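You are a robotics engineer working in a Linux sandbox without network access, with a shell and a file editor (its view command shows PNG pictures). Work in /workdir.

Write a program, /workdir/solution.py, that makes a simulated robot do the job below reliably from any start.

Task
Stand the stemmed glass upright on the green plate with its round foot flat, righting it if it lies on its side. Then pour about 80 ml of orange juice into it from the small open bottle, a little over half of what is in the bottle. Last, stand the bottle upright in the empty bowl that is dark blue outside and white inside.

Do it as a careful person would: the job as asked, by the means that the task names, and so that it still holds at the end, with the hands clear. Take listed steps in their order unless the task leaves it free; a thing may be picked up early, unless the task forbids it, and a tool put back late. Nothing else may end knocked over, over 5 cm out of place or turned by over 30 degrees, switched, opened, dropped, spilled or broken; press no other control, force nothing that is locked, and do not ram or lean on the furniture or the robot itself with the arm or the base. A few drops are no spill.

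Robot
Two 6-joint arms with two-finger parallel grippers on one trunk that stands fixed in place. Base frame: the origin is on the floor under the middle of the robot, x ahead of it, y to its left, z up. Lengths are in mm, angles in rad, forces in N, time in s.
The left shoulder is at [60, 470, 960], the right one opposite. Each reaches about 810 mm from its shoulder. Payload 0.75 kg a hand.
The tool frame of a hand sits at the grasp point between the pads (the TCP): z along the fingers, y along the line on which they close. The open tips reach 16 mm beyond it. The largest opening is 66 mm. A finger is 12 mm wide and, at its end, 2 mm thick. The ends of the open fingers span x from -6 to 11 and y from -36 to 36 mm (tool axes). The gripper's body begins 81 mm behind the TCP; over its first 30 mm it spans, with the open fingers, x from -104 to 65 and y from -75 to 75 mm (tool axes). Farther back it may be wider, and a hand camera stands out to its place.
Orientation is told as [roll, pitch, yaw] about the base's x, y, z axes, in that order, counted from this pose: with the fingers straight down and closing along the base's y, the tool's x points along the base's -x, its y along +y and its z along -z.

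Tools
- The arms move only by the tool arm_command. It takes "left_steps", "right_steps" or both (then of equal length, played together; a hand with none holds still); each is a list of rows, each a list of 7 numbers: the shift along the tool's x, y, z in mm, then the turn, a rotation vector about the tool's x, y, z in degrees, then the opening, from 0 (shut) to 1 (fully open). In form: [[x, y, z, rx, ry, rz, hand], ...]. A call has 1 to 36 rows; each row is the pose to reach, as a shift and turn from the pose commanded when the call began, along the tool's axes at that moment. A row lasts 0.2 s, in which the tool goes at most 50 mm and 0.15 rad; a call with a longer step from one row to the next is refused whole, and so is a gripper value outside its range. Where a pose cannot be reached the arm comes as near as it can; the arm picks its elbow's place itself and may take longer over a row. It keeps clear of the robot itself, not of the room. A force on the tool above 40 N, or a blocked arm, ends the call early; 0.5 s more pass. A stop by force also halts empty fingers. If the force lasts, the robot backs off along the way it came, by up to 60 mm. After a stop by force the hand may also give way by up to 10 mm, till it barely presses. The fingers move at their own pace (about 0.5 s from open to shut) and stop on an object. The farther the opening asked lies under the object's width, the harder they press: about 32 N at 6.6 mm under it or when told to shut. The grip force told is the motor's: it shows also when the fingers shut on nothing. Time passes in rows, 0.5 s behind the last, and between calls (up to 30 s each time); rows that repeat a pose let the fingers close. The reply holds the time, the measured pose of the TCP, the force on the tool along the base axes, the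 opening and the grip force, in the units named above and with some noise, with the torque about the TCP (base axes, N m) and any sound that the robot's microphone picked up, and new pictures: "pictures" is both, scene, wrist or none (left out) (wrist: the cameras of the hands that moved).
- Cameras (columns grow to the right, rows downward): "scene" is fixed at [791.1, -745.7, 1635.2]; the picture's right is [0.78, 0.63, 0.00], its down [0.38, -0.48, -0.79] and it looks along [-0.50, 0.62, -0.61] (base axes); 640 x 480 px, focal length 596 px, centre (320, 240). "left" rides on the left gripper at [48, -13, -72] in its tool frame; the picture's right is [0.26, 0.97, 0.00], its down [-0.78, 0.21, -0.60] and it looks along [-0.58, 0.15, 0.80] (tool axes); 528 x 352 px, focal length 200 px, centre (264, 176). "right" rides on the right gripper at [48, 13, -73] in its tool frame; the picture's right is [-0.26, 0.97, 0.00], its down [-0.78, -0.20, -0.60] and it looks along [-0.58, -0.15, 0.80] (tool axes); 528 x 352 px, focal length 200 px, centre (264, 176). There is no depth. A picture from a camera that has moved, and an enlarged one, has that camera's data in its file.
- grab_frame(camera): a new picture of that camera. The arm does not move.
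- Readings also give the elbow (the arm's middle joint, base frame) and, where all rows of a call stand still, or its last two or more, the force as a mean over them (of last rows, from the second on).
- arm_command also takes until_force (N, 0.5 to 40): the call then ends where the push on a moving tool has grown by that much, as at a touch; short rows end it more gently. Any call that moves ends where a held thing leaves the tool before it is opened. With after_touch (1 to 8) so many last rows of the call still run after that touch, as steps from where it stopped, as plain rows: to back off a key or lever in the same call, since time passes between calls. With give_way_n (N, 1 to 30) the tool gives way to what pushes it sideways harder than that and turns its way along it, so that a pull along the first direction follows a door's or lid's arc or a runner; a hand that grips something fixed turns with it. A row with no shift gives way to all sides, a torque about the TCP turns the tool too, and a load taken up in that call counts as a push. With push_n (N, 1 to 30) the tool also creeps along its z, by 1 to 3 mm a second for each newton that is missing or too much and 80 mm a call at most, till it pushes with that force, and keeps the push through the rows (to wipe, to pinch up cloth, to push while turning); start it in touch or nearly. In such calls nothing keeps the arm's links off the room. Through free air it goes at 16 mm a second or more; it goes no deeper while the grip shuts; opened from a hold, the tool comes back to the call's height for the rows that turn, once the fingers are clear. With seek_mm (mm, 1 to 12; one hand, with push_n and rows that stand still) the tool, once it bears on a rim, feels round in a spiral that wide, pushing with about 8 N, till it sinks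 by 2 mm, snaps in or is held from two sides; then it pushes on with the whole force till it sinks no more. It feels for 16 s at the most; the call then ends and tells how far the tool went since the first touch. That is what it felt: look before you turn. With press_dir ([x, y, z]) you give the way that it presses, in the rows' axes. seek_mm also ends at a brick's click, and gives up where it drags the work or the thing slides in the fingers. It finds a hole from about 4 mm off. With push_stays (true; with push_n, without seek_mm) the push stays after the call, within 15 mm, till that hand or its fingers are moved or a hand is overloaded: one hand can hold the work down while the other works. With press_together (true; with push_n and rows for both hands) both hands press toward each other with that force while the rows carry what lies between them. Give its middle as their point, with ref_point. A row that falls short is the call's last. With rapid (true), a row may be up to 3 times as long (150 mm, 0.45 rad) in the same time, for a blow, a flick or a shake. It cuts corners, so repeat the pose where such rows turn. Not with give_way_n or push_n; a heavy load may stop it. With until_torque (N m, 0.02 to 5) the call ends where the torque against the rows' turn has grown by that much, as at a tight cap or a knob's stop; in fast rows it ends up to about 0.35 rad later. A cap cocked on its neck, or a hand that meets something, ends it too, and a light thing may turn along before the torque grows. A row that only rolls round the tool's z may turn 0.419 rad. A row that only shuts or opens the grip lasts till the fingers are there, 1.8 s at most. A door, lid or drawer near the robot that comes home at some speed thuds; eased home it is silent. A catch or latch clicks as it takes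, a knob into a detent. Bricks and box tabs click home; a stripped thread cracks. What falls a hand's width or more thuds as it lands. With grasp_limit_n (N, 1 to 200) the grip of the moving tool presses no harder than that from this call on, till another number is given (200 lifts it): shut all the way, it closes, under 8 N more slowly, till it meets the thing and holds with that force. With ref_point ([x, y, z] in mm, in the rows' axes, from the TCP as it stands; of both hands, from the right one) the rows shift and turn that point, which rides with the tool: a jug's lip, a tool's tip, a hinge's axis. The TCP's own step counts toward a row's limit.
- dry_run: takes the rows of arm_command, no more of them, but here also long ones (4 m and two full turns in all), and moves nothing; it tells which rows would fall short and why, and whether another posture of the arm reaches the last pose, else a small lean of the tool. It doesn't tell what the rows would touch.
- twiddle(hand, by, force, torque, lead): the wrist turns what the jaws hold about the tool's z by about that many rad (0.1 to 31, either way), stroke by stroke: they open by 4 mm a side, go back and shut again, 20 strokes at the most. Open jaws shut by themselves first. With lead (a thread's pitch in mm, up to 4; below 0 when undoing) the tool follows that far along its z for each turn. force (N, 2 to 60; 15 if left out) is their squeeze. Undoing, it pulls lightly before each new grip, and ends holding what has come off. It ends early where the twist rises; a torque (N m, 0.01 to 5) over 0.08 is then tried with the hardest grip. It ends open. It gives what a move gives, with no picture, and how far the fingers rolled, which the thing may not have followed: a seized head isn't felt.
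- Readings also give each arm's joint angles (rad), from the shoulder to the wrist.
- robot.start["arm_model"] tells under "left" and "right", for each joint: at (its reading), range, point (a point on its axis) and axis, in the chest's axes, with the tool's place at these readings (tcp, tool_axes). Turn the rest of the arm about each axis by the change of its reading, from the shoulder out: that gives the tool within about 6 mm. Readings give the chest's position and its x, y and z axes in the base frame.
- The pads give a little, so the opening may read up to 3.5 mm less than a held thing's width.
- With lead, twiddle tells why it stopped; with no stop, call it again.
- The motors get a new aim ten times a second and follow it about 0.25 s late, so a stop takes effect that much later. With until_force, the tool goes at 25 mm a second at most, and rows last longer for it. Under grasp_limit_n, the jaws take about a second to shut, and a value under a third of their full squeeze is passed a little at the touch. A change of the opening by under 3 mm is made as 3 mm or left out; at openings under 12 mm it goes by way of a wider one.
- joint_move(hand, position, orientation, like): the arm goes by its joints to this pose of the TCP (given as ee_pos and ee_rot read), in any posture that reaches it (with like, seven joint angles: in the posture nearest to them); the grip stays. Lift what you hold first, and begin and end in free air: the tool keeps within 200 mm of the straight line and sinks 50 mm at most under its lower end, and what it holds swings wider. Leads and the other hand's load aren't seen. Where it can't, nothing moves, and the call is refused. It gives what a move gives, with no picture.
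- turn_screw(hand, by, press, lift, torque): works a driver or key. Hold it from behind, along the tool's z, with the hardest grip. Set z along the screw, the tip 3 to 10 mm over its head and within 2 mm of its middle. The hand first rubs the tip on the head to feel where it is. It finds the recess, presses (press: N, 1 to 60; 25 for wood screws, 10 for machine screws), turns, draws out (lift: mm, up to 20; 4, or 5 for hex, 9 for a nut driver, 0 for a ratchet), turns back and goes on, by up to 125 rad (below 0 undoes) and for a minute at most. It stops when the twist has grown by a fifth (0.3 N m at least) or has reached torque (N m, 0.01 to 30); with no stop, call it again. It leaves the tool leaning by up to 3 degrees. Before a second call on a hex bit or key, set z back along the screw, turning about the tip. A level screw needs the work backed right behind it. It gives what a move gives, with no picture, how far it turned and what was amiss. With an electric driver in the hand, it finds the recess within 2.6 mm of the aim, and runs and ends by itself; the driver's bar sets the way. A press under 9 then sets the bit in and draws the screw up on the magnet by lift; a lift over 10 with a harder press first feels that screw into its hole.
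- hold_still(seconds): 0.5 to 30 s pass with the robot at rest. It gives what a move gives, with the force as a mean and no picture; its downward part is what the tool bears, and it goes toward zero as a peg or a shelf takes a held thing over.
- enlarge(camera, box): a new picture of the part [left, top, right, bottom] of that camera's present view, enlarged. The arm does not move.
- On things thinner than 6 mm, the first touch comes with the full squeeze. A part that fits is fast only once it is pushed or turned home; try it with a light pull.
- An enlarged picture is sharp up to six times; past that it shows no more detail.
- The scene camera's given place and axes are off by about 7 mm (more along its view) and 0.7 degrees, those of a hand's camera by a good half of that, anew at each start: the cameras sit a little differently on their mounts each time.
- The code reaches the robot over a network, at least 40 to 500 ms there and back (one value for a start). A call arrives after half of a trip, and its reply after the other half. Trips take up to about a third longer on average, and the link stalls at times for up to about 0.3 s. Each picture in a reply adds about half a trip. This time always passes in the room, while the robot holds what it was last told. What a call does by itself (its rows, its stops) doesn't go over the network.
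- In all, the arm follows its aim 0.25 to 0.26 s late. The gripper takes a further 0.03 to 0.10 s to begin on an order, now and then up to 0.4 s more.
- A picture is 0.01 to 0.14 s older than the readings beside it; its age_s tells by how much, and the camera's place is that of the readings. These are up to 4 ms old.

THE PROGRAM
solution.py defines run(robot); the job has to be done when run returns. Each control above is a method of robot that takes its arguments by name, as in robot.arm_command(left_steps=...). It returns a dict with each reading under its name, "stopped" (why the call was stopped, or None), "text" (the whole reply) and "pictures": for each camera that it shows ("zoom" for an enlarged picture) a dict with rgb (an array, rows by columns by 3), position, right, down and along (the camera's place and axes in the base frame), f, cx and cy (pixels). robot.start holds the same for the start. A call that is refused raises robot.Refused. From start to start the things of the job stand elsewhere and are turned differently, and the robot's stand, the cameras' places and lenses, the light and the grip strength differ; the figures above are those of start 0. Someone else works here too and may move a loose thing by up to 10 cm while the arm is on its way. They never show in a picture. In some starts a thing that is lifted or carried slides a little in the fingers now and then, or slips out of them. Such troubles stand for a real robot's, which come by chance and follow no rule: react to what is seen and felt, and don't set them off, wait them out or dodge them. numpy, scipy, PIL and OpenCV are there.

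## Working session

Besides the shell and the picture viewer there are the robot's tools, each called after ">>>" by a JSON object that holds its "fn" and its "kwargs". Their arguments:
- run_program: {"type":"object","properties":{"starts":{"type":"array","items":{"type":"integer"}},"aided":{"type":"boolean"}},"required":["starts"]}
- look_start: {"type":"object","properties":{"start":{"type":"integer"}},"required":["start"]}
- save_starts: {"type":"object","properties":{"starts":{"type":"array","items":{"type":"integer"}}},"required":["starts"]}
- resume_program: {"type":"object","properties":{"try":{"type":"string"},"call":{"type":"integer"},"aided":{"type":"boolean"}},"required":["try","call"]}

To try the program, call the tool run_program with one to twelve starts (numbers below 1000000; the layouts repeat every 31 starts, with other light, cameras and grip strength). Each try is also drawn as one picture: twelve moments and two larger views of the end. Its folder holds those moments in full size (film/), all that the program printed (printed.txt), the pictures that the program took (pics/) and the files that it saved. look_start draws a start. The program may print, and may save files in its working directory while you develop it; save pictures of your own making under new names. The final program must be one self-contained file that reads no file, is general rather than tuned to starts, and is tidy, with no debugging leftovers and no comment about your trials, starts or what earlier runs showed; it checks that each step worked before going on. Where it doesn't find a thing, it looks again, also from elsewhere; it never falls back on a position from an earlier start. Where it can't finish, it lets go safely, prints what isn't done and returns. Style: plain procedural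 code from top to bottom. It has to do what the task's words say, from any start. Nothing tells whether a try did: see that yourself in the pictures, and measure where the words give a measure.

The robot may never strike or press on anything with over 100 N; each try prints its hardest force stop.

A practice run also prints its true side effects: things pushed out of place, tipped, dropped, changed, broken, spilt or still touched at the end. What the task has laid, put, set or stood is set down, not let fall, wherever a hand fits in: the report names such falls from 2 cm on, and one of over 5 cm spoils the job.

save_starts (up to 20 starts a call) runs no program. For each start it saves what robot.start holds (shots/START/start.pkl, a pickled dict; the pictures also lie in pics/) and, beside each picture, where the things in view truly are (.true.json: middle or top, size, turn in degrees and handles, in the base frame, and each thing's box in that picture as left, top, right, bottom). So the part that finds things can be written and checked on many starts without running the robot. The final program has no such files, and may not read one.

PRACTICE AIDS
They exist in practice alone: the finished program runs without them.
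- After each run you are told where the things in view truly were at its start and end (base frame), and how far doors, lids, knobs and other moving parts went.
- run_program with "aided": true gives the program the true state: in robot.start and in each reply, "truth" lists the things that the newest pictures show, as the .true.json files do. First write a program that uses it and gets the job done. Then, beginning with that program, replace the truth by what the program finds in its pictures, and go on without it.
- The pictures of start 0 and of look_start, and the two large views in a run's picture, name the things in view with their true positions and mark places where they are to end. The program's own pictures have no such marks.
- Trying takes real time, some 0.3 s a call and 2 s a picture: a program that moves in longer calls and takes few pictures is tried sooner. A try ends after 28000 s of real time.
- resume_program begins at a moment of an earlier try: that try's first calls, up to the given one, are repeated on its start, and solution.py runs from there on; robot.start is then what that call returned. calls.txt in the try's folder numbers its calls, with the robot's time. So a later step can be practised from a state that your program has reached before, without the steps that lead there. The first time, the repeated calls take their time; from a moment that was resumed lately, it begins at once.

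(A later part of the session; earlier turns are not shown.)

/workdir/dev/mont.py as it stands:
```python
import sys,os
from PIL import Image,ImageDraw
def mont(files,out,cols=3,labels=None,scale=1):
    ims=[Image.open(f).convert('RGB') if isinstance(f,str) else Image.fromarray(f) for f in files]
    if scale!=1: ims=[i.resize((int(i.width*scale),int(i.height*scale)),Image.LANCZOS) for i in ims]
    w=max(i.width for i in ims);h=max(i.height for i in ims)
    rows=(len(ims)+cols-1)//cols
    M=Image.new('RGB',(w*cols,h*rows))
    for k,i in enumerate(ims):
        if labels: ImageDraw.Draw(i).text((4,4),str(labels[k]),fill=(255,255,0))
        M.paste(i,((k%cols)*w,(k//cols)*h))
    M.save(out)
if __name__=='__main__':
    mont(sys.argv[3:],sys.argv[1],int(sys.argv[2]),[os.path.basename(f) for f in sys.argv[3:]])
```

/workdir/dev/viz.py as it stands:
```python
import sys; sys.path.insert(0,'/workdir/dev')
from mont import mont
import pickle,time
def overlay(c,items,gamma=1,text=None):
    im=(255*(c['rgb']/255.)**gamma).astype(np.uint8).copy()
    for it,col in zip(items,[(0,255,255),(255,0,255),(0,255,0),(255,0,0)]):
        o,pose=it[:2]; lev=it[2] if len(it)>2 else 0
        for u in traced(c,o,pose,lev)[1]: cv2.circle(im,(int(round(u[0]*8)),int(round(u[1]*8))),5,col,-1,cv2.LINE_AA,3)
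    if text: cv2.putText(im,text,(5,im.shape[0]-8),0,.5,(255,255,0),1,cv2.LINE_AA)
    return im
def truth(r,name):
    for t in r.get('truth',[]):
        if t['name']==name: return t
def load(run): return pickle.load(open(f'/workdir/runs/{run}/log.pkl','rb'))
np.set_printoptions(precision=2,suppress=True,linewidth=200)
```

```bash
cd /workdir; cat src/d_task.py
```

```text
# ---------------------------------------------------------------- looking

def middle_of(pose, height):
    return pose[0] + pose[1][:, 2] * height / 2


def offsets_around(within):
    grain = max(within / 12, 2.0)
    return offsets_within(within, grain, np.arange(-within, within + 1, grain)), grain


def glass_near(picture, glass, within):
    """The pose of the glass, which is within some mm of a pose and turned about as that is."""
    glass, _, match = search_glass(picture, [(glass, 0)], *offsets_around(within), (20, 20, 20, 5, 5, 5, 1))
    if match < GLASS_MATCH:
        raise Trouble("the glass is not where it was")
    return glass


def bottle_near(picture, bottle, level, within):
    """The pose of the bottle, which is within some mm of a pose and turned about as that is."""
    bottle, _, match = search_bottle(picture, [(bottle, level)], *offsets_around(within), (20, 20, 20, 3, 3, 4, 1))
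    if match < BOTTLE_MATCH:
        raise Trouble("the bottle is not where it was")
    return bottle


def levelled(picture, dish):
    """The picture with its camera put right by a dish that stands level on the counter, and the dish's place."""
    righting = swing(dish[1][:, 2], UP)
    place = np.array([dish[0][0], dish[0][1], COUNTER])
    picture = dict(picture, position=place + righting @ (picture["position"] - dish[0]))
    picture["right"], picture["down"], picture["along"] = (righting @ axes_of(picture)).T
    return picture, place


def watch(rig, hand, place, distance=220):
    """Puts a hand where its camera has a clear view of a place on the counter and of what is over it."""
    back = heading(bearing(hand, place))
    ways = ([facing(hand, place - back * d + UP * 245, 30 + 5500 / d)] for d in range(distance, 500, 20))
    travel(rig, hand, first_in_reach(hand, ways)[0])


def see_dish(rig, hand, dish, place):
    """A levelled picture of the plate or the bowl and of what is over it, and the dish's place."""
    for radius, within in ((160, 60), (330, 170)):
        picture = look(rig, hand, place + UP * 90, radius)
        pose = find_dish(picture, dish, place, within, (25, 5))
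        if pose is not None and (radius == 160 or level_distance(pose[0], place) > 20):
            return levelled(picture, pose)
    raise Trouble(f"the {dish.name} is not where it was")


def survey(rig, find, name):
    """Seeks a thing all over the counter: by the scene camera, then by the hands' cameras."""
    found = find(rig, "scene", rig.robot.grab_frame(camera="scene")["pictures"]["scene"])
    for hand, y in (("left", 100), ("right", -200), ("left", 350), ("right", -450)):
        if found is None and hand != rig.holder:
            watch(rig, hand, np.array([500, y, COUNTER]))
            found = find(rig, hand, rig.robot.grab_frame(camera=hand)["pictures"][hand])
            rest(rig, hand)
    if found is None:
        raise Trouble(f"the {name} was not found")
    return found


def seek_dish(rig, dish):
    """The place of the plate or the bowl, roughly."""
    def find(rig, camera, picture):
        pose = find_dish(picture, dish, *WORKSPACE, (20, 2 if camera == "scene" else 5))
        return None if pose is None else levelled(picture, pose)[1]
    return survey(rig, find, dish.name)


def bottle_standing(picture, place, within, levels):
    """Best fit of the bottle, standing on the counter or in a dish within some mm of a place."""
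    guesses = [((np.array([*place[:2], COUNTER]), yawed(a)), level) for a in range(0, 90, 15) for level in levels]
    return search_bottle(picture, guesses, offsets_within(within, 4, (-16, -8, 0, 8, 16)), 4, (20, 20, 15, 3, 3, 8, 5))


def seek_bottle(rig):
    """The pose of the standing bottle, roughly, and the level of its juice."""
    levels = range(25, 90, 10) if rig.level is None else [rig.level]

    def find(rig, camera, picture):
        colour, offsets = orangeness(picture), offsets_within(WORKSPACE[1], 6)
        guess = ((WORKSPACE[0], np.eye(3)), rig.level or 60)
        spots = likeliest([guess], offsets, 15, lambda p, l: juice_contrast(picture, colour, p, l, offsets, 6), 4)
        for (place, _), _ in spots:
            bottle, level, match = bottle_standing(look(rig, camera, place + UP * 60, 90), place, 30, levels)
            if match > BOTTLE_MATCH + 0.1:
                return bottle, level
    return survey(rig, find, "bottle")


# ---------------------------------------------------------------- holding

def grasp(rig, hand, thing, width):
    """Shuts the fingers on a thing of some width that is seen at a pose."""
    held = compose(inverse(hand_pose(rig.reading, hand)), thing)
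    set_grip(rig, hand, 0.0)
    if not width - 4.5 < grip_width(rig, hand) < width + 2.5:
        raise Trouble("the fingers did not close on the thing as they should")
    rig.holder, rig.held = hand, held


def held_pose(rig):
    return compose(hand_pose(rig.reading, rig.holder), rig.held)


def stand_in(rig, dish, place, height, see, gaps):
    """Lowers the held thing into the middle of a dish while the other hand's camera watches both.

    see(picture, pose, within) finds the thing; gaps are the heights at which it is looked at again.
    Gives the dish's place as the watching and as the placing hand reckon it.
    """
    hand = rig.holder
    thing, within = held_pose(rig), 50
    for gap in gaps:
        picture, place = see_dish(rig, OTHER[hand], dish, place)
        thing = see(picture, thing, within)
        before = hand_pose(rig.reading, hand)
        righting = swing(thing[1][:, 2], UP)
        pose = (place + UP * (dish.floor + gap) + righting @ (before[0] - thing[0]), righting @ before[1])
        settle(rig, hand, in_arm_plane(hand, pose), plane=True)
        thing, within = compose(hand_pose(rig.reading, hand), compose(inverse(before), thing)), 15
    touch_down(rig, hand)
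    reckoned = held_pose(rig)[0] - UP * dish.floor
    rig.holder = None
    set_grip(rig, hand, 1.0)
    glide(rig, hand, in_arm_plane(hand, drawn_back(rig.aim[hand], 120)), 90)
    rest(rig, hand)
    return place, reckoned


# ---------------------------------------------------------------- the glass

def glass_approach(glass):
    """The grasp on the stem, and the pose from which the hand looks at it first."""
    axis = glass[1][:, 2]
    stem = glass[0] + axis * GLASS_GRIP
    if angle(axis, UP) < 30:
        grasps = [facing("right", stem, GLASS_DIP)]
    else:
        axes = hand_axes(azimuth_of(axis), angle(axis, UP) + GLASS_DIP)
        grasps = [(stem, turn(axis * np.radians(lean)) @ axes) for lean in (0, 12, -12, 24, -24, 36, -36)]
    return first_in_reach("right", ([pose, drawn_back(pose, 140), raised(pose, 150)] for pose in grasps))[:2]


def seek_glass(rig, plate):
    """The pose of the glass, found by the right camera from one place after another along the counter."""
    for along in (-170, -330, 0, 170):
        middle = np.array([plate[0], plate[1] + along, COUNTER + 52])
        views = [(middle, turn([0, -np.radians(lean), 0]) @ hand_axes(90, 92)) for lean in range(0, 60, 10)]
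        travel(rig, "right", first_in_reach("right", ([drawn_back(view, 175)] for view in views))[0])
        lying = [yawed(a) @ turn([0, np.radians(81), 0]) for a in range(0, 360, 10)]
        guesses = [((middle - axes[:, 2] * GLASS_HEIGHT / 2, axes), 0) for axes in lying] + [((middle - UP * 49, np.eye(3)), 0)]
        glass, _, match = search_glass(look(rig, "right", middle, 200), guesses, offsets_within(130, 4, (-14, 0, 14)), 4,
                                       (20, 20, 20, 5, 5, 5, 1))
        if match > GLASS_MATCH + 0.1:
            return glass
    raise Trouble("the glass was not found")


def stand_glass(rig):
    """Takes the glass by its stem, rights it and stands it in the middle of the plate."""
    plate = seek_dish(rig, PLATE)
    watch(rig, "left", plate)
    plate = see_dish(rig, "left", PLATE, plate)[1]
    glass = seek_glass(rig, plate)
    travel(rig, "right", glass_approach(glass)[1])
    for distance, within in ((70, 30), (25, 12), (0, 10)):
        glass = glass_near(look(rig, "right", middle_of(glass, GLASS_HEIGHT), 90 + within), glass, within)
        pose = drawn_back(glass_approach(glass)[0], distance)
        if distance:
            glide(rig, "right", pose)
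        settle(rig, "right", pose, rounds=2 if distance else 5)
    grasp(rig, "right", glass, 2 * STEM[0][0])
    glide(rig, "right", raised(rig.aim["right"], 140), 120)
    over = plate + UP * (PLATE.floor + GLASS_GRIP + 85)
    glide(rig, "right", facing("right", over + UP * 30, 70))
    travel(rig, "right", facing("right", over, GLASS_DIP))
    plate, rig.plate_for_right = stand_in(rig, PLATE, plate, GLASS_HEIGHT, glass_near, (32, 8))
    picture, rig.plate = see_dish(rig, "left", PLATE, plate)
    glass = glass_near(picture, (rig.plate + UP * PLATE.floor, np.eye(3)), 20)
    rest(rig, "left")


# ---------------------------------------------------------------- the bottle

def squared(bottle, azimuth):
    """The same pose of the square bottle, with its x axis as near to an azimuth as can be."""
    return bottle[0], bottle[1] @ yawed(90 * round((azimuth - azimuth_of(bottle[1][:, 0])) / 90))


def bottle_grasp(bottle, height, dip):
    return compose(bottle, (UP * height, hand_axes(0, dip)))


def close_on_bottle(rig, hand, bottle, height, dip):
    """Leads the open fingers round the bottle by sight and shuts them."""
    for distance, within in ((80, 24), (42, 12)):
        pose = drawn_back(bottle_grasp(bottle, height, dip), distance)
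        glide(rig, hand, pose, 120)
        settle(rig, hand, pose, rounds=3)
        bottle = bottle_near(look(rig, hand, middle_of(bottle, BOTTLE_HEIGHT), 75 + within), bottle, rig.level, within)
    settle(rig, hand, bottle_grasp(bottle, height, dip), 60)
    grasp(rig, hand, bottle, 2 * BOTTLE_HALF_WIDTH)


def pick_bottle(rig):
    bottle, level = seek_bottle(rig)
    bottle = squared(bottle, bearing("left", bottle[0]))
    travel(rig, "left", drawn_back(bottle_grasp(bottle, CARRY_GRIP + 20, CARRY_DIP + 8), 130))
    found, rig.level, match = bottle_standing(look(rig, "left", middle_of(bottle, BOTTLE_HEIGHT), 130), bottle[0], 60,
                                              (level - 8, level, level + 8))
    if match < BOTTLE_MATCH:
        raise Trouble("the bottle is not where it was")
    close_on_bottle(rig, "left", squared(found, azimuth_of(bottle[1][:, 0])), CARRY_GRIP, CARRY_DIP)
    glide(rig, "left", raised(rig.aim["left"], 160), 100)


def hand_over(rig, height, dip):
    """Passes the bottle to the other hand, which takes it by the two free faces."""
    giver, taker = rig.holder, OTHER[rig.holder]
    azimuths = {"left": -39.0, "right": 51.0}
    glide(rig, giver, compose((HANDOVER, yawed(azimuths[giver])), inverse(rig.held)), 130)
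    bottle = squared(held_pose(rig), azimuths[taker])
    travel(rig, taker, drawn_back(bottle_grasp(bottle, height, dip), 130))
    bottle = bottle_near(look(rig, taker, middle_of(bottle, BOTTLE_HEIGHT), 120), bottle, rig.level, 48)
    close_on_bottle(rig, taker, bottle, height, dip)
    set_grip(rig, giver, 1.0)
    glide(rig, giver, drawn_back(rig.aim[giver], 120), 100)
    rest(rig, giver)


def held_level(rig):
    """Looks at the bottle in the hand: notes how it lies there, and gives the level of its juice."""
    bottle = held_pose(rig)
    picture = look(rig, rig.holder, middle_of(bottle, BOTTLE_HEIGHT), 85)
    guesses = [(bottle, level) for level in np.arange(rig.level + 4, 10, -4)]
    bottle, level, match = search_bottle(picture, guesses, *offsets_around(6), (5, 5, 5, 2, 2, 2, 3))
    return level


def pour(rig):
    held_level(rig)
    glass = rig.plate_for_right + UP * PLATE.floor
    azimuth = bearing("right", glass) + np.degrees(np.arcsin(105 / level_distance(glass, SHOULDERS["right"])))
    place = glass + 105 * heading(azimuth + 90) + UP * (GLASS_HEIGHT + 38 - POUR_GRIP)
    pose = compose((place, yawed(azimuth)), inverse(rig.held))
    glide(rig, "right", raised(pose, 50), 130)
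    glide(rig, "right", pose, 80)
    settle(rig, "right", pose)
    watch(rig, "left", place * [1, 1, 0] + UP * (COUNTER + 50), 200)
    experiment(rig, place)
    rest(rig, "left")
    glide(rig, "right", raised(rig.aim["right"], 50), 80)


def serve_juice(rig):
    if rig.holder is None:
        pick_bottle(rig)
    if rig.holder == "left":
        hand_over(rig, POUR_GRIP, POUR_DIP)
    pour(rig)


def stand_bottle(rig):
    bowl = seek_dish(rig, BOWL)
    over = bowl + UP * (BOWL.rim[1] + 45 + CARRY_GRIP)
    dip = next(d for d in (52, 47, 42, 37, 32) if posture("left", facing("left", over + UP * 25, d)) is not None)
    if rig.holder == "right":
        hand_over(rig, CARRY_GRIP, dip)
    glide(rig, "left", facing("left", over, dip), 130)
    watch(rig, "right", bowl)
    bowl = stand_in(rig, BOWL, bowl, BOTTLE_HEIGHT, lambda picture, pose, within: bottle_near(picture, pose, rig.level, within),
                    (80, 40, 8))[0]
    picture, bowl = see_dish(rig, "right", BOWL, bowl)
    bottle_standing(picture, bowl, 20, [rig.level])
    rest(rig, "right")


def run(robot):
    rig = SimpleNamespace(robot=robot, reading=robot.start, aim={}, opening={}, mount={}, holder=None, held=None, level=None)
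    for hand in HANDS:
        rig.aim[hand], rig.opening[hand] = hand_pose(robot.start, hand), 1.0
        camera = robot.start["pictures"][hand]
        rig.mount[hand] = compose(inverse(rig.aim[hand]), (camera["position"], axes_of(camera)))
    stand_glass(rig)
    serve_juice(rig)
    stand_bottle(rig)
```

```bash
cd /workdir; cat dev/tail.py dev/exp1.py dev/lib.py dev/vm.py
```

```text
# ======================================================= DEV TAIL
import pickle, time, traceback, sys
np.set_printoptions(precision=1, suppress=True, linewidth=220)
_D = SimpleNamespace(log=[], out=None, n=0, truth={}, depth=0, t=0.0, rig=None, calls=0)
def note(*a):
    print(*a, file=_D.out); _D.out.flush()
def _caller(skip=('follow','take_reply','look','call','wrapped','glide','travel','<lambda>','<listcomp>','search_glass','search_bottle','glass_near','bottle_near','find_dish','find','survey','see_dish','bottle_standing')):
    f = sys._getframe(1); names=[]
    while f and f.f_code.co_name != 'run':
        if f.f_code.co_name not in skip and not f.f_code.co_name.startswith('_'): names.append(f.f_code.co_name)
        f = f.f_back
    return '<'.join(names[:2])
class _Proxy:
    def __init__(s, robot):
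        s._r = robot; s.start = robot.start; s.Refused = robot.Refused; s.calls=0
        _D.log.append(('start', {}, robot.start)); s._truth(robot.start)
    def _truth(s, r):
        for t in r.get('truth') or []: _D.truth[t['name']] = t
    def __getattr__(s, name):
        def call(**kw):
            try: r = getattr(s._r, name)(**kw)
            except s._r.Refused as e:
                note('REFUSED', name, e); raise
            s.calls += 1; _D.calls = s.calls
            _D.log.append((_caller(), dict(kw, _name=name), r)); s._truth(r)
            _D.t = r.get('time', _D.t)
            return r
        return call
_take_reply = take_reply
def take_reply(rig, hand, reply, aim):
    _D.rig = rig
    p, R = hand_pose(reply, hand)
    note('#%d %.1f %s %s at' % (rig.robot.calls, reply['time'], _caller(), hand[0]), p, 'err', p - aim[0], np.degrees(turn_of(R @ aim[1].T)), 'F', np.array(reply[hand + '_contact_force']).round(),
         'w', reply[hand + '_grip_width'], reply[hand + '_gripper_force'], 'q4,5 %.2f %.2f' % tuple(reply[hand + '_joint angles'][4:6]), reply['stopped'] or '',
         ' | '.join(l for l in reply['text'].split('\n') if not l.startswith(('left_', 'right_', 'time', 'chest')) and 'joints allow' not in l))
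    _take_reply(rig, hand, reply, aim)
def _draw(c, items, text):
    im = c['rgb'].copy()
    for (o, pose, lev), col in zip(items, [(0, 255, 255), (255, 0, 255)]):
        for u in traced(c, o, pose, lev)[1]: cv2.circle(im, (int(round(u[0] * 8)), int(round(u[1] * 8))), 7, col, -1, cv2.LINE_AA, 3)
    _D.n += 1
    cv2.putText(im, '%d %s' % (_D.n, text), (5, im.shape[0] - 8), 0, .5, (255, 255, 0), 1, cv2.LINE_AA)
    cv2.imwrite('v%03d.jpg' % _D.n, im[..., ::-1], [1, 88])
def _say(tag, picture, outline, pose, level, match, t0, args):
    z = pose[1][:, 2]
    _draw(picture, [(outline, pose, level)], '%s %s %.2f' % (_caller(), outline.__name__[:-8], match))
    note('   v%d %s %s %s' % (_D.n, _caller(), tag, outline.__name__[:-8]), pose[0], 'tilt %.1f az %.0f yaw %.1f level %.1f match %.2f (%.1fs)' % (angle(z, UP), azimuth_of(z), azimuth_of(pose[1][:, 0]) % 90, level, match, time.process_time() - t0))
    _D.log.append(('fit', dict(truth=dict(_D.truth), call=_D.calls, v=_D.n, tag=tag, who=_caller(), outline=outline.__name__, picture=picture, args=args), dict(pose=pose, level=level, match=match)))
def _wrap(fn, outline):
    def wrapped(picture, *a, **k):
        t0 = time.process_time(); r = fn(picture, *a, **k)
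        _say('search', picture, outline, *r, t0, a)
        return r
    return wrapped
search_glass, search_bottle = _wrap(search_glass, glass_outline), _wrap(search_bottle, bottle_outline)
_find_dish = find_dish
def find_dish(picture, dish, *a, **k):
    t0 = time.process_time(); r = _find_dish(picture, dish, *a, **k)
    def outline(*_): return ring(*dish.rim, 120)
    outline.__name__ = dish.name + '_outline'
    if r is None:
        _draw(picture, [], 'no dish'); note('   v%d %s no %s' % (_D.n, _caller(), dish.name))
        _D.log.append(('fit', dict(v=_D.n, tag='dish', who=_caller(), outline=outline.__name__, picture=picture, args=a), None))
    else: _say('dish', picture, outline, r, 0, 0, t0, a)
    return r
_run = run
def run(robot):
    _D.out = open('dbg.txt', 'w')
    try: _run(_Proxy(robot))
    except Exception:
        note(traceback.format_exc()); print(traceback.format_exc().strip().split('\n')[-1])
    pickle.dump(_D.log, open('log.pkl', 'wb'))
    _D.out.close()

def experiment(rig, place):
    up=rig.aim['right']
    def levels():
        rig.level=held_level(rig)
        b=held_pose(rig); b=(b[0]-rig.plate_for_right+rig.plate,b[1])
        pic=look(rig,'left',middle_of(b,127),85)
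        r=search_bottle(pic,[(b,l) for l in (rig.level-5,rig.level,rig.level+5)],*offsets_around(30),(20,20,20,4,4,4,4))
    levels()
    for deg in (77,81,84):
        glide(rig,'right',(up[0],up[1]@yawed(70)),160)
        glide(rig,'right',(up[0],up[1]@yawed(deg)),15)
        pic=look(rig,'left',rig.plate+UP*170,150); _draw(pic,[],'tilt %d a'%deg)
        note('  tilt',deg,angle(held_pose(rig)[1][:,2],UP),_D.truth.get('juice bottle'),_D.truth.get('coupe glass',{}).get('centre'))
        rig.reading=rig.robot.hold_still(seconds=3)
        pic=look(rig,'scene',rig.plate+UP*150,130); _draw(pic,[],'tilt %d b'%deg)
        glide(rig,'right',up,160)
        levels()
import sys,glob,pickle,time
sys.path.insert(0,'/workdir/dev')
exec(''.join(open(f).read() for f in sorted(glob.glob('/workdir/src/*.py'))))
exec(open('/workdir/dev/viz.py').read())
def fits(run): return [(m,r) for t,m,r in load(run) if t=='fit']
def show(items,cols=3,scale=1,out='/workdir/dev/v.png'): mont(items,out,cols,None,scale)
def desc(f): 
    p,l,m=f; z=p[1][:,2]
    return '%s tilt %.1f az %.0f yaw %.1f lev %.1f m %.2f'%(p[0].round(1),angle(z,UP),azimuth_of(z),azimuth_of(p[1][:,0])%90,l,m)
def magnified(pic,box,k,gamma=.7):
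    x0,y0,x1,y1=box
    rgb=cv2.resize((255*(pic['rgb'][y0:y1,x0:x1]/255)**gamma).astype(np.uint8),None,fx=k,fy=k,interpolation=cv2.INTER_CUBIC)
    return dict(pic,rgb=rgb,f=pic['f']*k,cx=(pic['cx']-x0)*k,cy=(pic['cy']-y0)*k)
def around(pic,outline,pose,level,size=640,pad=12):
    u=traced(pic,outline,pose,level)[1]; H,W=pic['rgb'].shape[:2]
    lo=np.maximum(u.min(0)-pad,0).astype(int); hi=np.minimum(u.max(0)+pad,[W,H]).astype(int)
    return magnified(pic,(*lo,*hi),size/(hi-lo).max())
def over(pic,outline,pose,level=0,size=640,text=None):
    c=around(pic,outline,pose,level,size); im=c['rgb'].copy()
    for u in traced(c,outline,pose,level)[1]: cv2.circle(im,(int(round(u[0]*8)),int(round(u[1]*8))),9,(0,255,255),-1,cv2.LINE_AA,3)
    if text: cv2.putText(im,text,(5,im.shape[0]-8),0,.5,(255,255,0),1,cv2.LINE_AA)
    return im
"vm.py run_dir first last [cols] [scale]: montage of overlays"
import sys,glob; sys.path.insert(0,'/workdir/dev')
from mont import mont
d=sys.argv[1]; d=sorted(glob.glob('/workdir/runs/*'))[int(d)] if d.startswith('-') else glob.glob(f'/workdir/runs/{d}')[0]
sel=sys.argv[2]
ids=list(range(int(sel.split('-')[0]),int(sel.split('-')[1])+1)) if '-' in sel else list(map(int,sel.split(',')))
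import os
fs=[f for f in (f'{d}/v{i:03d}.jpg' for i in ids) if os.path.exists(f)]
mont(fs,'/workdir/dev/v.png',int(sys.argv[3]) if len(sys.argv)>3 else 3,None,float(sys.argv[4]) if len(sys.argv)>4 else 1)
```

```bash
cd /workdir; cut -c1-230 runs/012_start0/dbg.txt; cat runs/012_start0/printed.txt; cat dev/viz.py dev/mont.py
```

```text
   v1 seek_dish<stand_glass dish plate [ 436.4 -100.   905.4] tilt 1.1 az -36 yaw 0.0 level 0.0 match 0.00 (0.1s)
#2 2.1 watch<stand_glass l at [ 314.4   86.8 1136.8] err [-0.7  3.2 -8.2] [1.2 0.7 0.3] F [-7. 12. -8.] w 65.9 0.0 q4,5 -0.00 1.13  
   v2 stand_glass dish plate [458.4 -98.3 891.8] tilt 1.2 az -108 yaw 90.0 level 0.0 match 0.00 (0.0s)
#4 4.1 seek_glass<stand_glass r at [ 458.8 -263.3 1122.1] err [ 0.4 -1.1 -4.8] [-0.3  0.6 -0.6] F [-20. -10. -13.] w 65.9 0.0 q4,5 -0.03 1.98  
   v3 seek_glass<stand_glass search glass [ 489.5 -259.8  956.3] tilt 77.9 az -180 yaw 0.1 level 0.0 match 0.30 (1.7s)
#6 7.0 seek_glass<stand_glass r at [ 464.2 -419.4 1112. ] err [  5.8   2.8 -14.9] [-0.2  2.4 -0.2] F [20.  2. 10.] w 65.9 0.1 q4,5 -0.03 1.86  
   v4 seek_glass<stand_glass search glass [ 473.5 -403.5  933.9] tilt 83.3 az 94 yaw 11.0 level 0.0 match 0.56 (1.7s)
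#8 9.9 stand_glass r at [ 465.8 -321.7 1073.4] err [-2.  -2.1 -4.4] [-0.   1.1 -0. ] F [-16.  -7.  -7.] w 65.9 0.0 q4,5 -0.18 1.80  
   v5 stand_glass search glass [ 473.6 -403.7  939.9] tilt 84.6 az 93 yaw 12.3 level 0.0 match 0.56 (0.4s)
#10 12.0 stand_glass r at [ 469.8 -330.2 1004.5] err [ 0.3  1.5 -9.1] [-0.2  1.3  0.1] F [10.  6.  5.] w 65.9 0.1 q4,5 -0.20 1.59  
#11 13.0 settle<stand_glass r at [ 470.3 -331.7 1004.9] err [  1.1   1.6 -17.7] [-0.8  2.4  0.1] F [17.  8.  2.] w 65.9 0.0 q4,5 -0.21 1.58  
#12 14.0 settle<stand_glass r at [ 469.8 -332.1 1011.5] err [  1.3   1.2 -19.8] [-1.1  2.5  0.1] F [11.  6. -0.] w 65.9 0.1 q4,5 -0.21 1.58  
   v6 stand_glass search glass [ 472.8 -402.5  940.7] tilt 85.0 az 94 yaw 12.4 level 0.0 match 0.56 (0.3s)
#14 16.0 stand_glass r at [ 467.7 -339.6  967.9] err [-1.2  0.6 -2.2] [-0.1  0.4  0. ] F [-6. -2.  2.] w 65.9 0.0 q4,5 -0.21 1.44  
   v7 stand_glass search glass [ 472.  -402.1  939.9] tilt 84.8 az 94 yaw 8.5 level 0.0 match 0.48 (0.3s)
#16 17.9 settle<stand_glass r at [ 468.1 -345.6  945.1] err [-1.3  0.5 -2.1] [-0.   0.4 -0. ] F [-2. -1.  4.] w 65.9 0.1 q4,5 -0.22 1.36  
#17 19.7 set_grip<grasp r at [ 468.  -345.7  944.8] err [-1.4  0.4 -2.4] [-0.   0.4 -0. ] F [1. 2. 6.] w 5.9 31.9 q4,5 -0.22 1.36  
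#18 22.5 stand_glass r at [ 471.1 -344.2 1070.4] err [  1.7   1.9 -16.8] [-0.7  1.9 -0.1] F [ -7.  -3. -10.] w 5.8 32.4 q4,5 -0.22 1.80  
#19 26.5 stand_glass r at [ 457.4 -100.4 1068. ] err [ -1.   -2.1 -10. ] [-0.9  1.2  0.2] F [-16. -15. -10.] w 5.9 32.1 q4,5 0.00 1.43  
#20 29.1 stand_glass r at [ 460.1  -95.5 1020.7] err [  1.7   2.8 -27.3] [-2.4  2.6  0.2] F [12. 12. -4.] w 5.9 31.9 q4,5 -0.01 -0.16  
   v8 stand_in<stand_glass dish plate [458.5 -98.2 891.7] tilt 1.3 az -108 yaw 89.9 level 0.0 match 0.00 (0.0s)
   v9 stand_in<stand_glass search glass [ 463.9 -100.7  956.9] tilt 5.5 az 24 yaw 43.6 level 0.0 match 0.52 (0.4s)
#22 31.0 settle<stand_in r at [ 447.9  -99.1 1018. ] err [  0.5  -0.7 -10.6] [-0.9  0.9 -0.1] F [4. 4. 2.] w 5.9 32.3 q4,5 0.00 -0.40  
#23 32.2 settle<stand_in r at [ 447.6  -97.5 1004.7] err [-1.1 -2.7 -7.3] [-0.6  0.6 -0.1] F [-6. -6.  0.] w 5.9 31.6 q4,5 -0.01 -0.39  
#24 33.2 settle<stand_in r at [448.5 -96.1 998.6] err [ -1.8  -3.2 -10. ] [-0.8  0.8 -0.2] F [ -9. -11.  -0.] w 5.9 32.0 q4,5 0.00 -0.39  
   v10 stand_in<stand_glass dish plate [437.6 -83.1 908.5] tilt 5.8 az -97 yaw 89.7 level 0.0 match 0.00 (0.0s)
   v11 stand_in<stand_glass search glass [457.  -97.4 919. ] tilt 4.6 az 84 yaw 44.7 level 0.0 match 0.48 (0.3s)
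#26 35.2 settle<stand_in r at [431.  -86.7 998.9] err [ 0.8 -1.8 -4.5] [-0.6  0.6 -0.1] F [2. 0. 6.] w 5.9 31.7 q4,5 -0.01 -0.50  
#27 36.2 settle<stand_in r at [428.3 -87.4 993.6] err [ 0.7 -1.1 -4.3] [-0.3  0.6  0. ] F [2. 1. 6.] w 5.9 32.2 q4,5 -0.01 -0.53  
#28 37.2 touch_down<stand_in r at [428.  -87.8 990.4] err [ 0.4 -1.5 -4.5] [-0.3  0.6  0. ] F [3. 1. 7.] w 5.9 31.2 q4,5 -0.01 -0.54  
#29 38.2 touch_down<stand_in r at [428.  -87.5 986.9] err [ 0.4 -1.2 -5. ] [-0.4  0.6  0. ] F [ 3. -0.  6.] w 5.9 32.6 q4,5 -0.01 -0.55  
#30 39.2 touch_down<stand_in r at [427.9 -87.7 984.3] err [ 0.3 -1.4 -4.6] [-0.4  0.6  0. ] F [2. 0. 5.] w 5.9 32.4 q4,5 -0.01 -0.56  
#31 40.2 touch_down<stand_in r at [428.  -87.4 981.2] err [ 0.4 -1.1 -4.7] [-0.4  0.6  0. ] F [2. 1. 6.] w 5.9 31.9 q4,5 -0.01 -0.56  
#32 41.2 touch_down<stand_in r at [428.2 -87.4 977.7] err [ 0.6 -1.1 -5.2] [-0.4  0.6  0. ] F [3. 1. 6.] w 5.9 31.9 q4,5 -0.01 -0.58  
#33 42.2 touch_down<stand_in r at [427.7 -87.6 973.7] err [ 0.1 -1.3 -6.2] [-0.5  0.7  0. ] F [ 1. -1.  6.] w 5.9 32.1 q4,5 -0.01 -0.59  
#34 43.2 touch_down<stand_in r at [427.7 -87.2 973.4] err [ 0.1 -0.9 -3.5] [-0.5  0.3 -0. ] F [2. 0. 5.] w 5.9 32.1 q4,5 -0.01 -0.59  
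#35 44.2 touch_down<stand_in r at [427.6 -87.1 973.3] err [-0.  -0.8 -0.6] [-0.4  0.1 -0. ] F [2. 1. 8.] w 5.9 31.9 q4,5 -0.01 -0.60  
#36 46.8 set_grip<stand_in r at [427.7 -86.9 973.8] err [ 0.1 -0.6 -0.1] [-0.2 -0.1  0.2] F [1. 2. 2.] w 65.9 0.0 q4,5 -0.01 -0.60  
#37 49.8 stand_in<stand_glass r at [ 347.1 -169.9  987.4] err [  0.6   1.1 -11.9] [-1.   1.1  0.2] F [ 7. 11. -9.] w 65.9 0.0 q4,5 -0.01 -0.63  
#38 51.6 rest<stand_in r at [ 232.  -257.7 1158.9] err [  2.    2.3 -11.1] [-1.3  0.9 -0.2] F [ 3.  4. -8.] w 65.9 0.0 q4,5 -0.03 0.30  
   v12 stand_glass dish plate [458.4 -98.2 891.9] tilt 1.3 az -107 yaw 90.0 level 0.0 match 0.00 (0.0s)
   v13 stand_glass search glass [436.8 -83.  906.8] tilt 0.4 az -33 yaw 89.9 level 0.0 match 0.44 (0.3s)
#40 53.7 rest<stand_glass l at [ 233.1  296.1 1167.4] err [ 3.1 -3.9 -2.6] [ 0.6  0.4 -0. ] F [ 5. -8.  8.] w 65.9 0.0 q4,5 -0.00 1.42  
   v14 seek_bottle<pick_bottle search bottle [421.9 336.3 915.5] tilt 8.0 az -75 yaw 20.6 level 65.0 match 0.76 (1.0s)
#43 56.7 pick_bottle<serve_juice l at [ 366.8  286.  1119.4] err [-1.8  1.2 -5.7] [ 0.3  0.7 -0.2] F [ -8.  12. -10.] w 65.9 0.1 q4,5 -0.54 1.57  
   v15 pick_bottle<serve_juice search bottle [451.6 326.9 899.6] tilt 1.7 az 158 yaw 23.7 level 71.0 match 0.83 (1.0s)
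#45 60.0 close_on_bottle<pick_bottle l at [ 402.1  306.3 1030.4] err [ -0.6  -2.4 -11.2] [1.2 1.9 0. ] F [ 10. -12.   3.] w 65.9 0.1 q4,5 -0.68 1.13  
#46 61.2 settle<close_on_bottle l at [ 403.5  308.5 1040.7] err [  0.2  -2.5 -12. ] [1.3 2.  0. ] F [ 10. -12.   4.] w 65.9 0.0 q4,5 -0.69 1.11  
   v16 close_on_bottle<pick_bottle search bottle [452.  326.9 899.5] tilt 2.2 az -147 yaw 24.3 level 70.5 match 0.82 (0.5s)
#48 63.5 close_on_bottle<pick_bottle l at [ 423.7  312.4 1011.3] err [-1.1 -1.5 -0.2] [-0.1  0.3 -0. ] F [ 1. -2.  8.] w 65.9 0.0 q4,5 -0.74 1.04  
   v17 close_on_bottle<pick_bottle search bottle [452.4 327.2 898.5] tilt 1.5 az -136 yaw 25.0 level 70.1 match 0.81 (0.4s)
#50 66.1 settle<close_on_bottle l at [450.4 326.3 977.9] err [-1.7 -0.9 -0.8] [ 0.1  0.2 -0.2] F [ 0. -2.  7.] w 65.9 0.1 q4,5 -0.78 0.93  
#51 67.7 set_grip<grasp l at [450.8 326.8 977.9] err [-1.3 -0.4 -0.8] [ 0.   0.1 -0.2] F [-4.  1.  4.] w 47.4 32.2 q4,5 -0.78 0.92  
#52 71.1 pick_bottle<serve_juice l at [ 454.6  323.7 1117.9] err [  2.5  -3.5 -20.8] [1.3 2.4 0. ] F [ -1.   1. -12.] w 47.4 31.7 q4,5 -0.61 1.33  
#53 76.1 hand_over<serve_juice l at [ 329.5  103.9 1119.1] err [ -0.8   3.2 -10.3] [1.5 1.1 0.6] F [-7. 13. -8.] w 47.4 31.9 q4,5 -0.25 1.04  
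#54 78.1 hand_over<serve_juice r at [ 248.9   -1.3 1071.2] err [ 1.2 -3.7 -8. ] [-1.3  0.6 -0. ] F [ -2. -13.   2.] w 65.9 0.1 q4,5 0.75 -0.72  
   v18 hand_over<serve_juice search bottle [ 316.3  117.2 1063.5] tilt 1.2 az 84 yaw 57.6 level 71.3 match 0.75 (0.6s)
#56 80.5 close_on_bottle<hand_over r at [ 272.5   49.1 1096.1] err [-1.1 -1.4 -7.6] [-0.7  0.3 -0.2] F [ -5. -13.  -1.] w 65.9 0.1 q4,5 0.62 -0.49  
#57 81.5 settle<close_on_bottle r at [ 273.6   51.1 1100.1] err [ -1.1  -0.7 -11.2] [-1.4  0.3  0.1] F [ -6. -10.  -2.] w 65.9 0.1 q4,5 0.60 -0.48  
#58 82.5 settle<close_on_bottle r at [ 274.8   51.  1101.9] err [  0.1  -0.2 -13. ] [-1.7  0.5  0.1] F [ -2. -11.  -1.] w 65.9 0.0 q4,5 0.61 -0.48  
   v19 close_on_bottle<hand_over search bottle [ 332.2  115.4 1053.7] tilt 1.0 az 70 yaw 48.9 level 70.5 match 0.78 (0.5s)
#60 84.8 close_on_bottle<hand_over r at [ 305.6   82.3 1082. ] err [ 0.7 -2.  -9.8] [-1.3  0.5  0.2] F [ -2. -15.   2.] w 65.9 0.1 q4,5 0.90 -0.56  
#61 85.8 settle<close_on_bottle r at [ 304.7   85.5 1091.4] err [  0.5  -0.8 -10.2] [-1.2  0.7  0.2] F [ -3. -14.   0.] w 65.9 0.1 q4,5 0.92 -0.57  
   v20 close_on_bottle<hand_over search bottle [ 325.7  107.6 1056.6] tilt 1.0 az -177 yaw 45.4 level 70.6 match 0.75 (0.4s)
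#63 87.9 settle<close_on_bottle r at [ 323.6  108.2 1091.9] err [ -0.9  -0.2 -10.8] [-0.9  0.6  0.1] F [ -4. -16.  -0.] w 65.9 0.0 q4,5 0.99 -0.61  
#64 89.5 set_grip<grasp r at [ 323.   108.6 1092.1] err [ -1.5   0.2 -10.6] [-1.   0.8  0.2] F [ -4. -15.  -1.] w 48.2 32.0 q4,5 1.00 -0.61  
#65 91.5 set_grip<hand_over l at [ 330.2  101.5 1120.8] err [-0.1  0.8 -8.6] [1.1 0.6 0.1] F [-1.  3. -3.] w 65.9 0.0 q4,5 -0.25 1.03  
#66 94.3 hand_over<serve_juice l at [ 276.   140.6 1206.7] err [  3.4  -6.8 -17. ] [ 2.4  1.1 -0. ] F [  2.  -0. -11.] w 65.9 0.1 q4,5 -0.28 1.36  
#67 95.7 rest<hand_over l at [ 233.4  296.3 1168.2] err [ 3.4 -3.7 -1.8] [0.7 0.4 0.3] F [ 5. -7.  9.] w 65.9 0.0 q4,5 -0.01 1.42  
   v21 held_level<pour search bottle [ 324.1  105.4 1059.5] tilt 0.5 az 85 yaw 45.9 level 43.8 match 0.67 (0.4s)
#69 98.8 pour<serve_juice r at [ 343.2  -19.4 1134.9] err [  2.5   6.6 -23.1] [-2.3  1.2 -0.1] F [ 8. 15. -4.] w 48.2 31.7 q4,5 0.04 -0.30  
#70 100.6 pour<serve_juice r at [ 340.1  -25.5 1103.1] err [-0.6  0.5 -4.9] [-0.8  0.4 -0.1] F [0. 0. 7.] w 48.2 31.5 q4,5 0.02 -0.46  
#71 101.6 settle<pour r at [ 340.7  -26.1 1104.2] err [-0.6  0.4 -8.8] [-1.3  0.6 -0. ] F [-1.  0.  4.] w 48.2 31.9 q4,5 0.01 -0.47  
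#72 102.6 settle<pour r at [ 340.6  -26.1 1104.3] err [ -0.7   0.3 -12.5] [-1.5  1.1  0.2] F [-3. -2. -0.] w 48.2 32.2 q4,5 0.00 -0.47  
#73 103.8 settle<pour r at [ 342.4  -26.7 1104.7] err [  1.   -0.4 -15.9] [-1.7  1.4 -0.2] F [-3. -6. -4.] w 48.2 32.3 q4,5 0.02 -0.47  
#74 104.8 settle<pour r at [ 340.4  -25.3 1105.7] err [  0.7   0.3 -18.2] [-2.   1.2 -0.2] F [-4. -5. -5.] w 48.2 31.8 q4,5 0.01 -0.47  
#75 106.1 watch<pour l at [ 242.7  151.2 1188.6] err [-0.7  3.7 -6.4] [1.2 0.4 0.2] F [ -5.  11. -10.] w 65.9 0.0 q4,5 -0.01 1.35  
   v22 held_level<levels search bottle [ 340.9  -29.2 1074.7] tilt 1.0 az 91 yaw 60.3 level 65.9 match 0.68 (0.5s)
   v23 levels<experiment search bottle [ 350.1  -32.5 1052.3] tilt 0.9 az -37 yaw 63.1 level 69.2 match 0.70 (0.8s)
#78 112.0 experiment<pour r at [ 340.9  -24.9 1107.7] err [  1.2   0.7 -16.2] [-1.8  1.  -0.1] F [-2. -4. -6.] w 48.2 31.8 q4,5 0.01 -0.48  
#79 116.8 experiment<pour r at [ 339.4  -23.7 1108.9] err [ -0.3   1.9 -15. ] [-1.6  0.9  0.3] F [-2. -1. -5.] w 48.0 32.0 q4,5 -0.00 -0.48  
  tilt 77 76.57839519043021 {'name': 'juice bottle', 'centre': [362.0, -43.0, 1109.0], 'size': [49.0, 48.0, 128.0], 'yaw': 56.0, 'tilt': 79, 'foot_top_z': [1071.0, 1147.0]} [434.0, -88.0, 983.0]
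#83 125.5 experiment<pour r at [ 341.2  -24.7 1109.5] err [  1.5   0.9 -14.4] [-1.3  1.1 -0.1] F [ 2.  0. -3.] w 48.0 31.5 q4,5 0.01 -0.48  
   v26 held_level<levels search bottle [ 341.7  -28.3 1078.3] tilt 0.4 az 85 yaw 60.6 level 53.9 match 0.71 (0.4s)
   v27 levels<experiment search bottle [ 350.5  -31.1 1055.3] tilt 3.6 az -57 yaw 62.2 level 57.4 match 0.70 (0.7s)
#86 131.4 experiment<pour r at [ 341.2  -24.9 1109.3] err [  1.5   0.7 -14.6] [-1.7  0.6 -0.3] F [ 1.  0. -3.] w 48.0 32.4 q4,5 0.02 -0.48  
#87 138.4 experiment<pour r at [ 341.1  -25.  1110.4] err [  1.4   0.6 -13.5] [-1.4  0.7 -0.2] F [2. 1. 0.] w 47.8 31.7 q4,5 0.02 -0.48  
  tilt 81 80.59598071803478 {'name': 'juice bottle', 'centre': [363.0, -44.0, 1109.0], 'size': [49.0, 48.0, 128.0], 'yaw': 55.0, 'tilt': 82, 'foot_top_z': [1076.0, 1143.0]} [434.0, -88.0, 983.0]
#91 147.3 experiment<pour r at [ 340.5  -24.4 1110.3] err [  0.8   1.2 -13.6] [-1.3  1.1  0.1] F [ 1.  3. -0.] w 47.8 31.6 q4,5 0.00 -0.48  
   v30 held_level<levels search bottle [ 343.9  -26.6 1078.7] tilt 1.7 az -167 yaw 58.5 level 42.9 match 0.78 (0.4s)
   v31 levels<experiment search bottle [ 351.   -33.  1054.4] tilt 3.2 az -50 yaw 64.6 level 45.8 match 0.66 (0.7s)
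#94 153.1 experiment<pour r at [ 340.8  -24.6 1109.8] err [  1.1   1.  -14.1] [-1.6  0.9 -0.1] F [ 1. -0. -3.] w 47.8 31.2 q4,5 0.01 -0.48  
#95 160.9 experiment<pour r at [ 339.7  -23.9 1109.8] err [  0.    1.7 -14.1] [-1.6  1.   0.3] F [-3. -1. -3.] w 47.8 31.7 q4,5 -0.01 -0.47  
#96 162.3 experiment<pour r at [ 339.8  -23.9 1110. ] err [  0.1   1.7 -13.9] [-1.7  0.9  0.3] F [-2. -0. -3.] w 47.8 31.5 q4,5 -0.01 -0.47  
  tilt 84 83.5650096922874 {'name': 'juice bottle', 'centre': [362.0, -43.0, 1108.0], 'size': [49.0, 48.0, 128.0], 'yaw': 56.0, 'tilt': 85, 'foot_top_z': [1078.0, 1138.0]} [434.0, -88.0, 983.0]
#100 171.4 experiment<pour r at [ 341.3  -24.7 1111.1] err [  1.6   0.9 -12.8] [-1.2  1.1 -0.1] F [ 1.  2. -1.] w 47.8 31.1 q4,5 0.01 -0.48  
   v34 held_level<levels search bottle [ 341.9  -28.2 1080.1] tilt 0.5 az 98 yaw 60.9 level 29.1 match 0.77 (0.3s)
   v35 levels<experiment search bottle [ 350.1  -30.5 1057.9] tilt 3.3 az -54 yaw 61.7 level 33.5 match 0.59 (0.6s)
#103 173.9 rest<pour l at [ 232.5  295.1 1167.3] err [ 2.5 -4.9 -2.7] [ 0.5  0.6 -0.4] F [ 6. -8.  8.] w 65.9 0.1 q4,5 0.00 1.42  
#104 175.7 pour<serve_juice r at [ 343.6  -20.3 1146.2] err [  3.9   5.3 -27.7] [-2.5  1.8 -0.2] F [  3.   3. -10.] w 47.8 30.6 q4,5 0.02 -0.31  
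   v36 seek_dish<stand_bottle dish bowl [466.6 157.8 902.4] tilt 1.4 az -64 yaw 0.0 level 0.0 match 0.00 (0.1s)
#106 178.8 hand_over<stand_bottle r at [ 329.    98.8 1073.1] err [  0.5  -1.7 -12.2] [-1.4  0.7  0.4] F [ -4. -16.   0.] w 47.8 31.3 q4,5 0.74 -0.51  
#107 180.0 hand_over<stand_bottle l at [ 268.6  154.9 1213.1] err [-1.   3.  -6.5] [1.4 0.8 0.1] F [ -5.  11. -11.] w 65.9 0.0 q4,5 -0.26 1.34  
   v37 hand_over<stand_bottle search bottle [ 335.7   93.7 1025.3] tilt 1.3 az 77 yaw 56.0 level 33.1 match 0.56 (0.5s)
#109 182.5 close_on_bottle<hand_over l at [ 294.   124.4 1167.7] err [-1.6  0.1 -0.2] [ 0.2  0.3 -0.4] F [ 0. -2.  8.] w 65.9 0.0 q4,5 -0.32 1.18  
   v38 close_on_bottle<hand_over search bottle [ 333.3   94.2 1027.1] tilt 2.8 az -9 yaw 55.6 level 32.3 match 0.53 (0.5s)
#111 184.6 close_on_bottle<hand_over l at [ 315.3  110.6 1133.8] err [-2.1  2.7 -7.4] [1.1 0.6 0.3] F [-8. 11. -8.] w 65.9 0.0 q4,5 -0.27 1.15  
#112 185.6 settle<close_on_bottle l at [ 317.5  107.3 1140.7] err [-2.   2.1 -7.9] [1.  0.8 0.2] F [-8. 12. -9.] w 65.9 0.1 q4,5 -0.27 1.15  
   v39 close_on_bottle<hand_over search bottle [ 331.9   95.5 1029.3] tilt 4.7 az -19 yaw 56.2 level 30.7 match 0.49 (0.4s)
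#114 188.1 settle<close_on_bottle l at [ 337.1   93.2 1109.5] err [-3.   2.  -7.4] [ 1.2  0.5 -0.1] F [-8. 13. -8.] w 65.9 0.1 q4,5 -0.26 1.10  
#115 189.7 set_grip<grasp l at [ 338.5   92.3 1110.1] err [-1.6  1.1 -6.8] [ 1.1  0.6 -0.1] F [-7. 10.  1.] w 47.2 32.3 q4,5 -0.25 1.10  
#116 191.3 set_grip<hand_over r at [ 328.3  100.  1074. ] err [ -0.2  -0.5 -11.3] [-1.2  0.6  0.1] F [-2. -7.  2.] w 65.8 0.0 q4,5 0.76 -0.52  
#117 194.1 hand_over<stand_bottle r at [ 254.3   11.8 1069.2] err [  1.4   4.4 -19.9] [-2.1  0.7  0. ] F [ 5. 15. -4.] w 65.8 0.0 q4,5 0.80 -0.69  
#118 196.1 rest<hand_over r at [ 231.1 -257.2 1167.5] err [ 1.1  2.8 -2.5] [-0.5  0.3  0.2] F [4. 8. 6.] w 65.8 0.0 q4,5 -0.01 0.30  
#119 198.7 stand_bottle l at [ 462.8  159.3 1081.9] err [ -3.8   1.5 -10.1] [1.  1.3 0.1] F [-14.  10.  -1.] w 47.2 31.6 q4,5 -0.00 0.90  
#120 201.0 watch<stand_bottle r at [ 347.6  -27.9 1137.9] err [ 0.6 -1.1 -7.1] [-0.8  0.6 -0.1] F [ -9. -15. -12.] w 65.8 0.0 q4,5 0.00 1.19  
   v40 stand_in<stand_bottle dish bowl [501.5 158.  906.8] tilt 2.8 az 180 yaw 90.0 level 0.0 match 0.00 (0.0s)
   v41 stand_in<stand_bottle search bottle [ 471.3  170.9 1004. ] tilt 3.6 az -142 yaw 54.4 level 32.7 match 0.94 (0.5s)
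#122 203.2 settle<stand_in l at [ 498.4  148.2 1067.5] err [-2.3  0.3 -9.2] [ 1.   0.8 -0.1] F [-17.  12.  -4.] w 47.2 31.8 q4,5 -0.01 0.91  
   v42 stand_in<stand_bottle dish bowl [501.9 158.5 906.7] tilt 2.8 az -176 yaw 90.0 level 0.0 match 0.00 (0.0s)
   v43 stand_in<stand_bottle search bottle [506.4 157.7 987.8] tilt 1.7 az 148 yaw 55.7 level 32.9 match 0.86 (0.4s)
#124 205.3 settle<stand_in l at [ 497.7  148.8 1034.1] err [-0.5  1.2 -2.8] [0.6 0.4 0. ] F [ 2. -1.  7.] w 47.2 32.5 q4,5 -0.00 0.83  
#125 206.3 settle<stand_in l at [ 496.7  148.8 1027.7] err [ 0.3  2.2 -2.9] [0.4 0.5 0.1] F [ 3. -2.  5.] w 47.2 32.0 q4,5 0.00 0.83  
   v44 stand_in<stand_bottle dish bowl [502.1 158.7 906.5] tilt 2.9 az -174 yaw 0.0 level 0.0 match 0.00 (0.0s)
   v45 stand_in<stand_bottle search bottle [506.8 166.  944. ] tilt 5.0 az -121 yaw 55.1 level 33.1 match 0.91 (0.3s)
#127 208.7 settle<stand_in l at [ 495.6  147.4 1000.9] err [ 0.   1.8 -3.1] [ 0.6  0.7 -0. ] F [ 4. -2.  7.] w 47.2 32.3 q4,5 0.00 0.73  
#128 209.7 touch_down<stand_in l at [495.5 147.4 998.5] err [-0.1  1.8 -2.5] [ 0.6  0.7 -0. ] F [ 4. -2.  7.] w 47.2 31.7 q4,5 0.00 0.72  
#129 210.7 touch_down<stand_in l at [495.1 147.6 994.9] err [-0.5  2.  -3.1] [ 0.7  0.8 -0.1] F [ 3. -2.  7.] w 47.2 31.1 q4,5 0.00 0.71  
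#130 211.7 touch_down<stand_in l at [495.7 147.  993.2] err [ 0.1  1.4 -1.8] [ 0.5  0.6 -0.1] F [ 5. -2.  9.] w 47.2 32.1 q4,5 0.00 0.70  
#131 212.7 touch_down<stand_in l at [496.5 146.3 992.8] err [0.9 0.7 0.8] [ 0.2  0.1 -0.1] F [ 7. -5. 14.] w 47.2 31.9 q4,5 0.00 0.69  
#132 213.7 touch_down<stand_in l at [497.  146.1 992.7] err [1.4 0.5 3.7] [ 0.1 -0.2 -0.1] F [ 7. -4. 15.] w 47.2 32.2 q4,5 0.00 0.68  
#133 216.1 set_grip<stand_in l at [497.1 146.1 992.5] err [1.5 0.5 3.5] [ 0.1 -0.3 -0.1] F [ 6. -5.  3.] w 65.9 0.1 q4,5 -0.00 0.68  
#134 219.1 stand_in<stand_bottle l at [ 442.2  185.6 1067. ] err [  2.8  -1.8 -19.4] [ 1.5  1.7 -0.2] F [ 9. -6. -2.] w 65.9 0.1 q4,5 0.00 0.91  
#135 220.6 rest<stand_in l at [ 234.1  297.6 1167.2] err [ 4.1 -2.4 -2.8] [0.3 0.3 0.4] F [ 8. -6. 10.] w 65.9 0.1 q4,5 -0.00 1.42  
   v46 stand_bottle dish bowl [502.2 157.8 906.7] tilt 2.9 az -176 yaw 0.0 level 0.0 match 0.00 (0.0s)
   v47 stand_bottle search bottle [518.3 174.1 900.1] tilt 2.2 az -177 yaw 55.2 level 23.6 match 0.93 (0.4s)
#137 223.5 rest<stand_bottle r at [ 232.  -257.9 1165.6] err [ 2.   2.1 -4.4] [-1.1  0.8  0. ] F [3. 6. 8.] w 65.8 0.1 q4,5 0.01 0.31  
import sys; sys.path.insert(0,'/workdir/dev')
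from mont import mont
import pickle,time
def overlay(c,items,gamma=1,text=None):
    im=(255*(c['rgb']/255.)**gamma).astype(np.uint8).copy()
    for it,col in zip(items,[(0,255,255),(255,0,255),(0,255,0),(255,0,0)]):
        o,pose=it[:2]; lev=it[2] if len(it)>2 else 0
        for u in traced(c,o,pose,lev)[1]: cv2.circle(im,(int(round(u[0]*8)),int(round(u[1]*8))),5,col,-1,cv2.LINE_AA,3)
    if text: cv2.putText(im,text,(5,im.shape[0]-8),0,.5,(255,255,0),1,cv2.LINE_AA)
    return im
def truth(r,name):
    for t in r.get('truth',[]):
        if t['name']==name: return t
def load(run): return pickle.load(open(f'/workdir/runs/{run}/log.pkl','rb'))
np.set_printoptions(precision=2,suppress=True,linewidth=200)
import sys,os
from PIL import Image,ImageDraw
def mont(files,out,cols=3,labels=None,scale=1):
    ims=[Image.open(f).convert('RGB') if isinstance(f,str) else Image.fromarray(f) for f in files]
    if scale!=1: ims=[i.resize((int(i.width*scale),int(i.height*scale)),Image.LANCZOS) for i in ims]
    w=max(i.width for i in ims);h=max(i.height for i in ims)
    rows=(len(ims)+cols-1)//cols
    M=Image.new('RGB',(w*cols,h*rows))
    for k,i in enumerate(ims):
        if labels: ImageDraw.Draw(i).text((4,4),str(labels[k]),fill=(255,255,0))
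        M.paste(i,((k%cols)*w,(k//cols)*h))
    M.save(out)
if __name__=='__main__':
    mont(sys.argv[3:],sys.argv[1],int(sys.argv[2]),[os.path.basename(f) for f in sys.argv[3:]])
```

```bash
cd /workdir; python dev/vm.py 012_start0 1-16 4 0.75; ls runs/012_start0 runs/012_start0/film
```

```text
runs/012_start0:
calls.txt
dbg.txt
film
film.png
log.pkl
pics
printed.txt
solution.py
v001.jpg
v002.jpg
v003.jpg
v004.jpg
v005.jpg
v006.jpg
v007.jpg
v008.jpg
v009.jpg
v010.jpg
v011.jpg
v012.jpg
v013.jpg
v014.jpg
v015.jpg
v016.jpg
v017.jpg
v018.jpg
v019.jpg
v020.jpg
v021.jpg
v022.jpg
v023.jpg
v024.jpg
v025.jpg
v026.jpg
v027.jpg
v028.jpg
v029.jpg
v030.jpg
v031.jpg
v032.jpg
v033.jpg
v034.jpg
v035.jpg
v036.jpg
v037.jpg
v038.jpg
v039.jpg
v040.jpg
v041.jpg
v042.jpg
v043.jpg
v044.jpg
v045.jpg
v046.jpg
v047.jpg

runs/012_start0/film:
00_0s.png
01_12s.png
02_32s.png
03_44s.png
04_60s.png
05_81s.png
06_101s.png
07_121s.png
08_147s.png
09_171s.png
10_196s.png
11_224s.png
```

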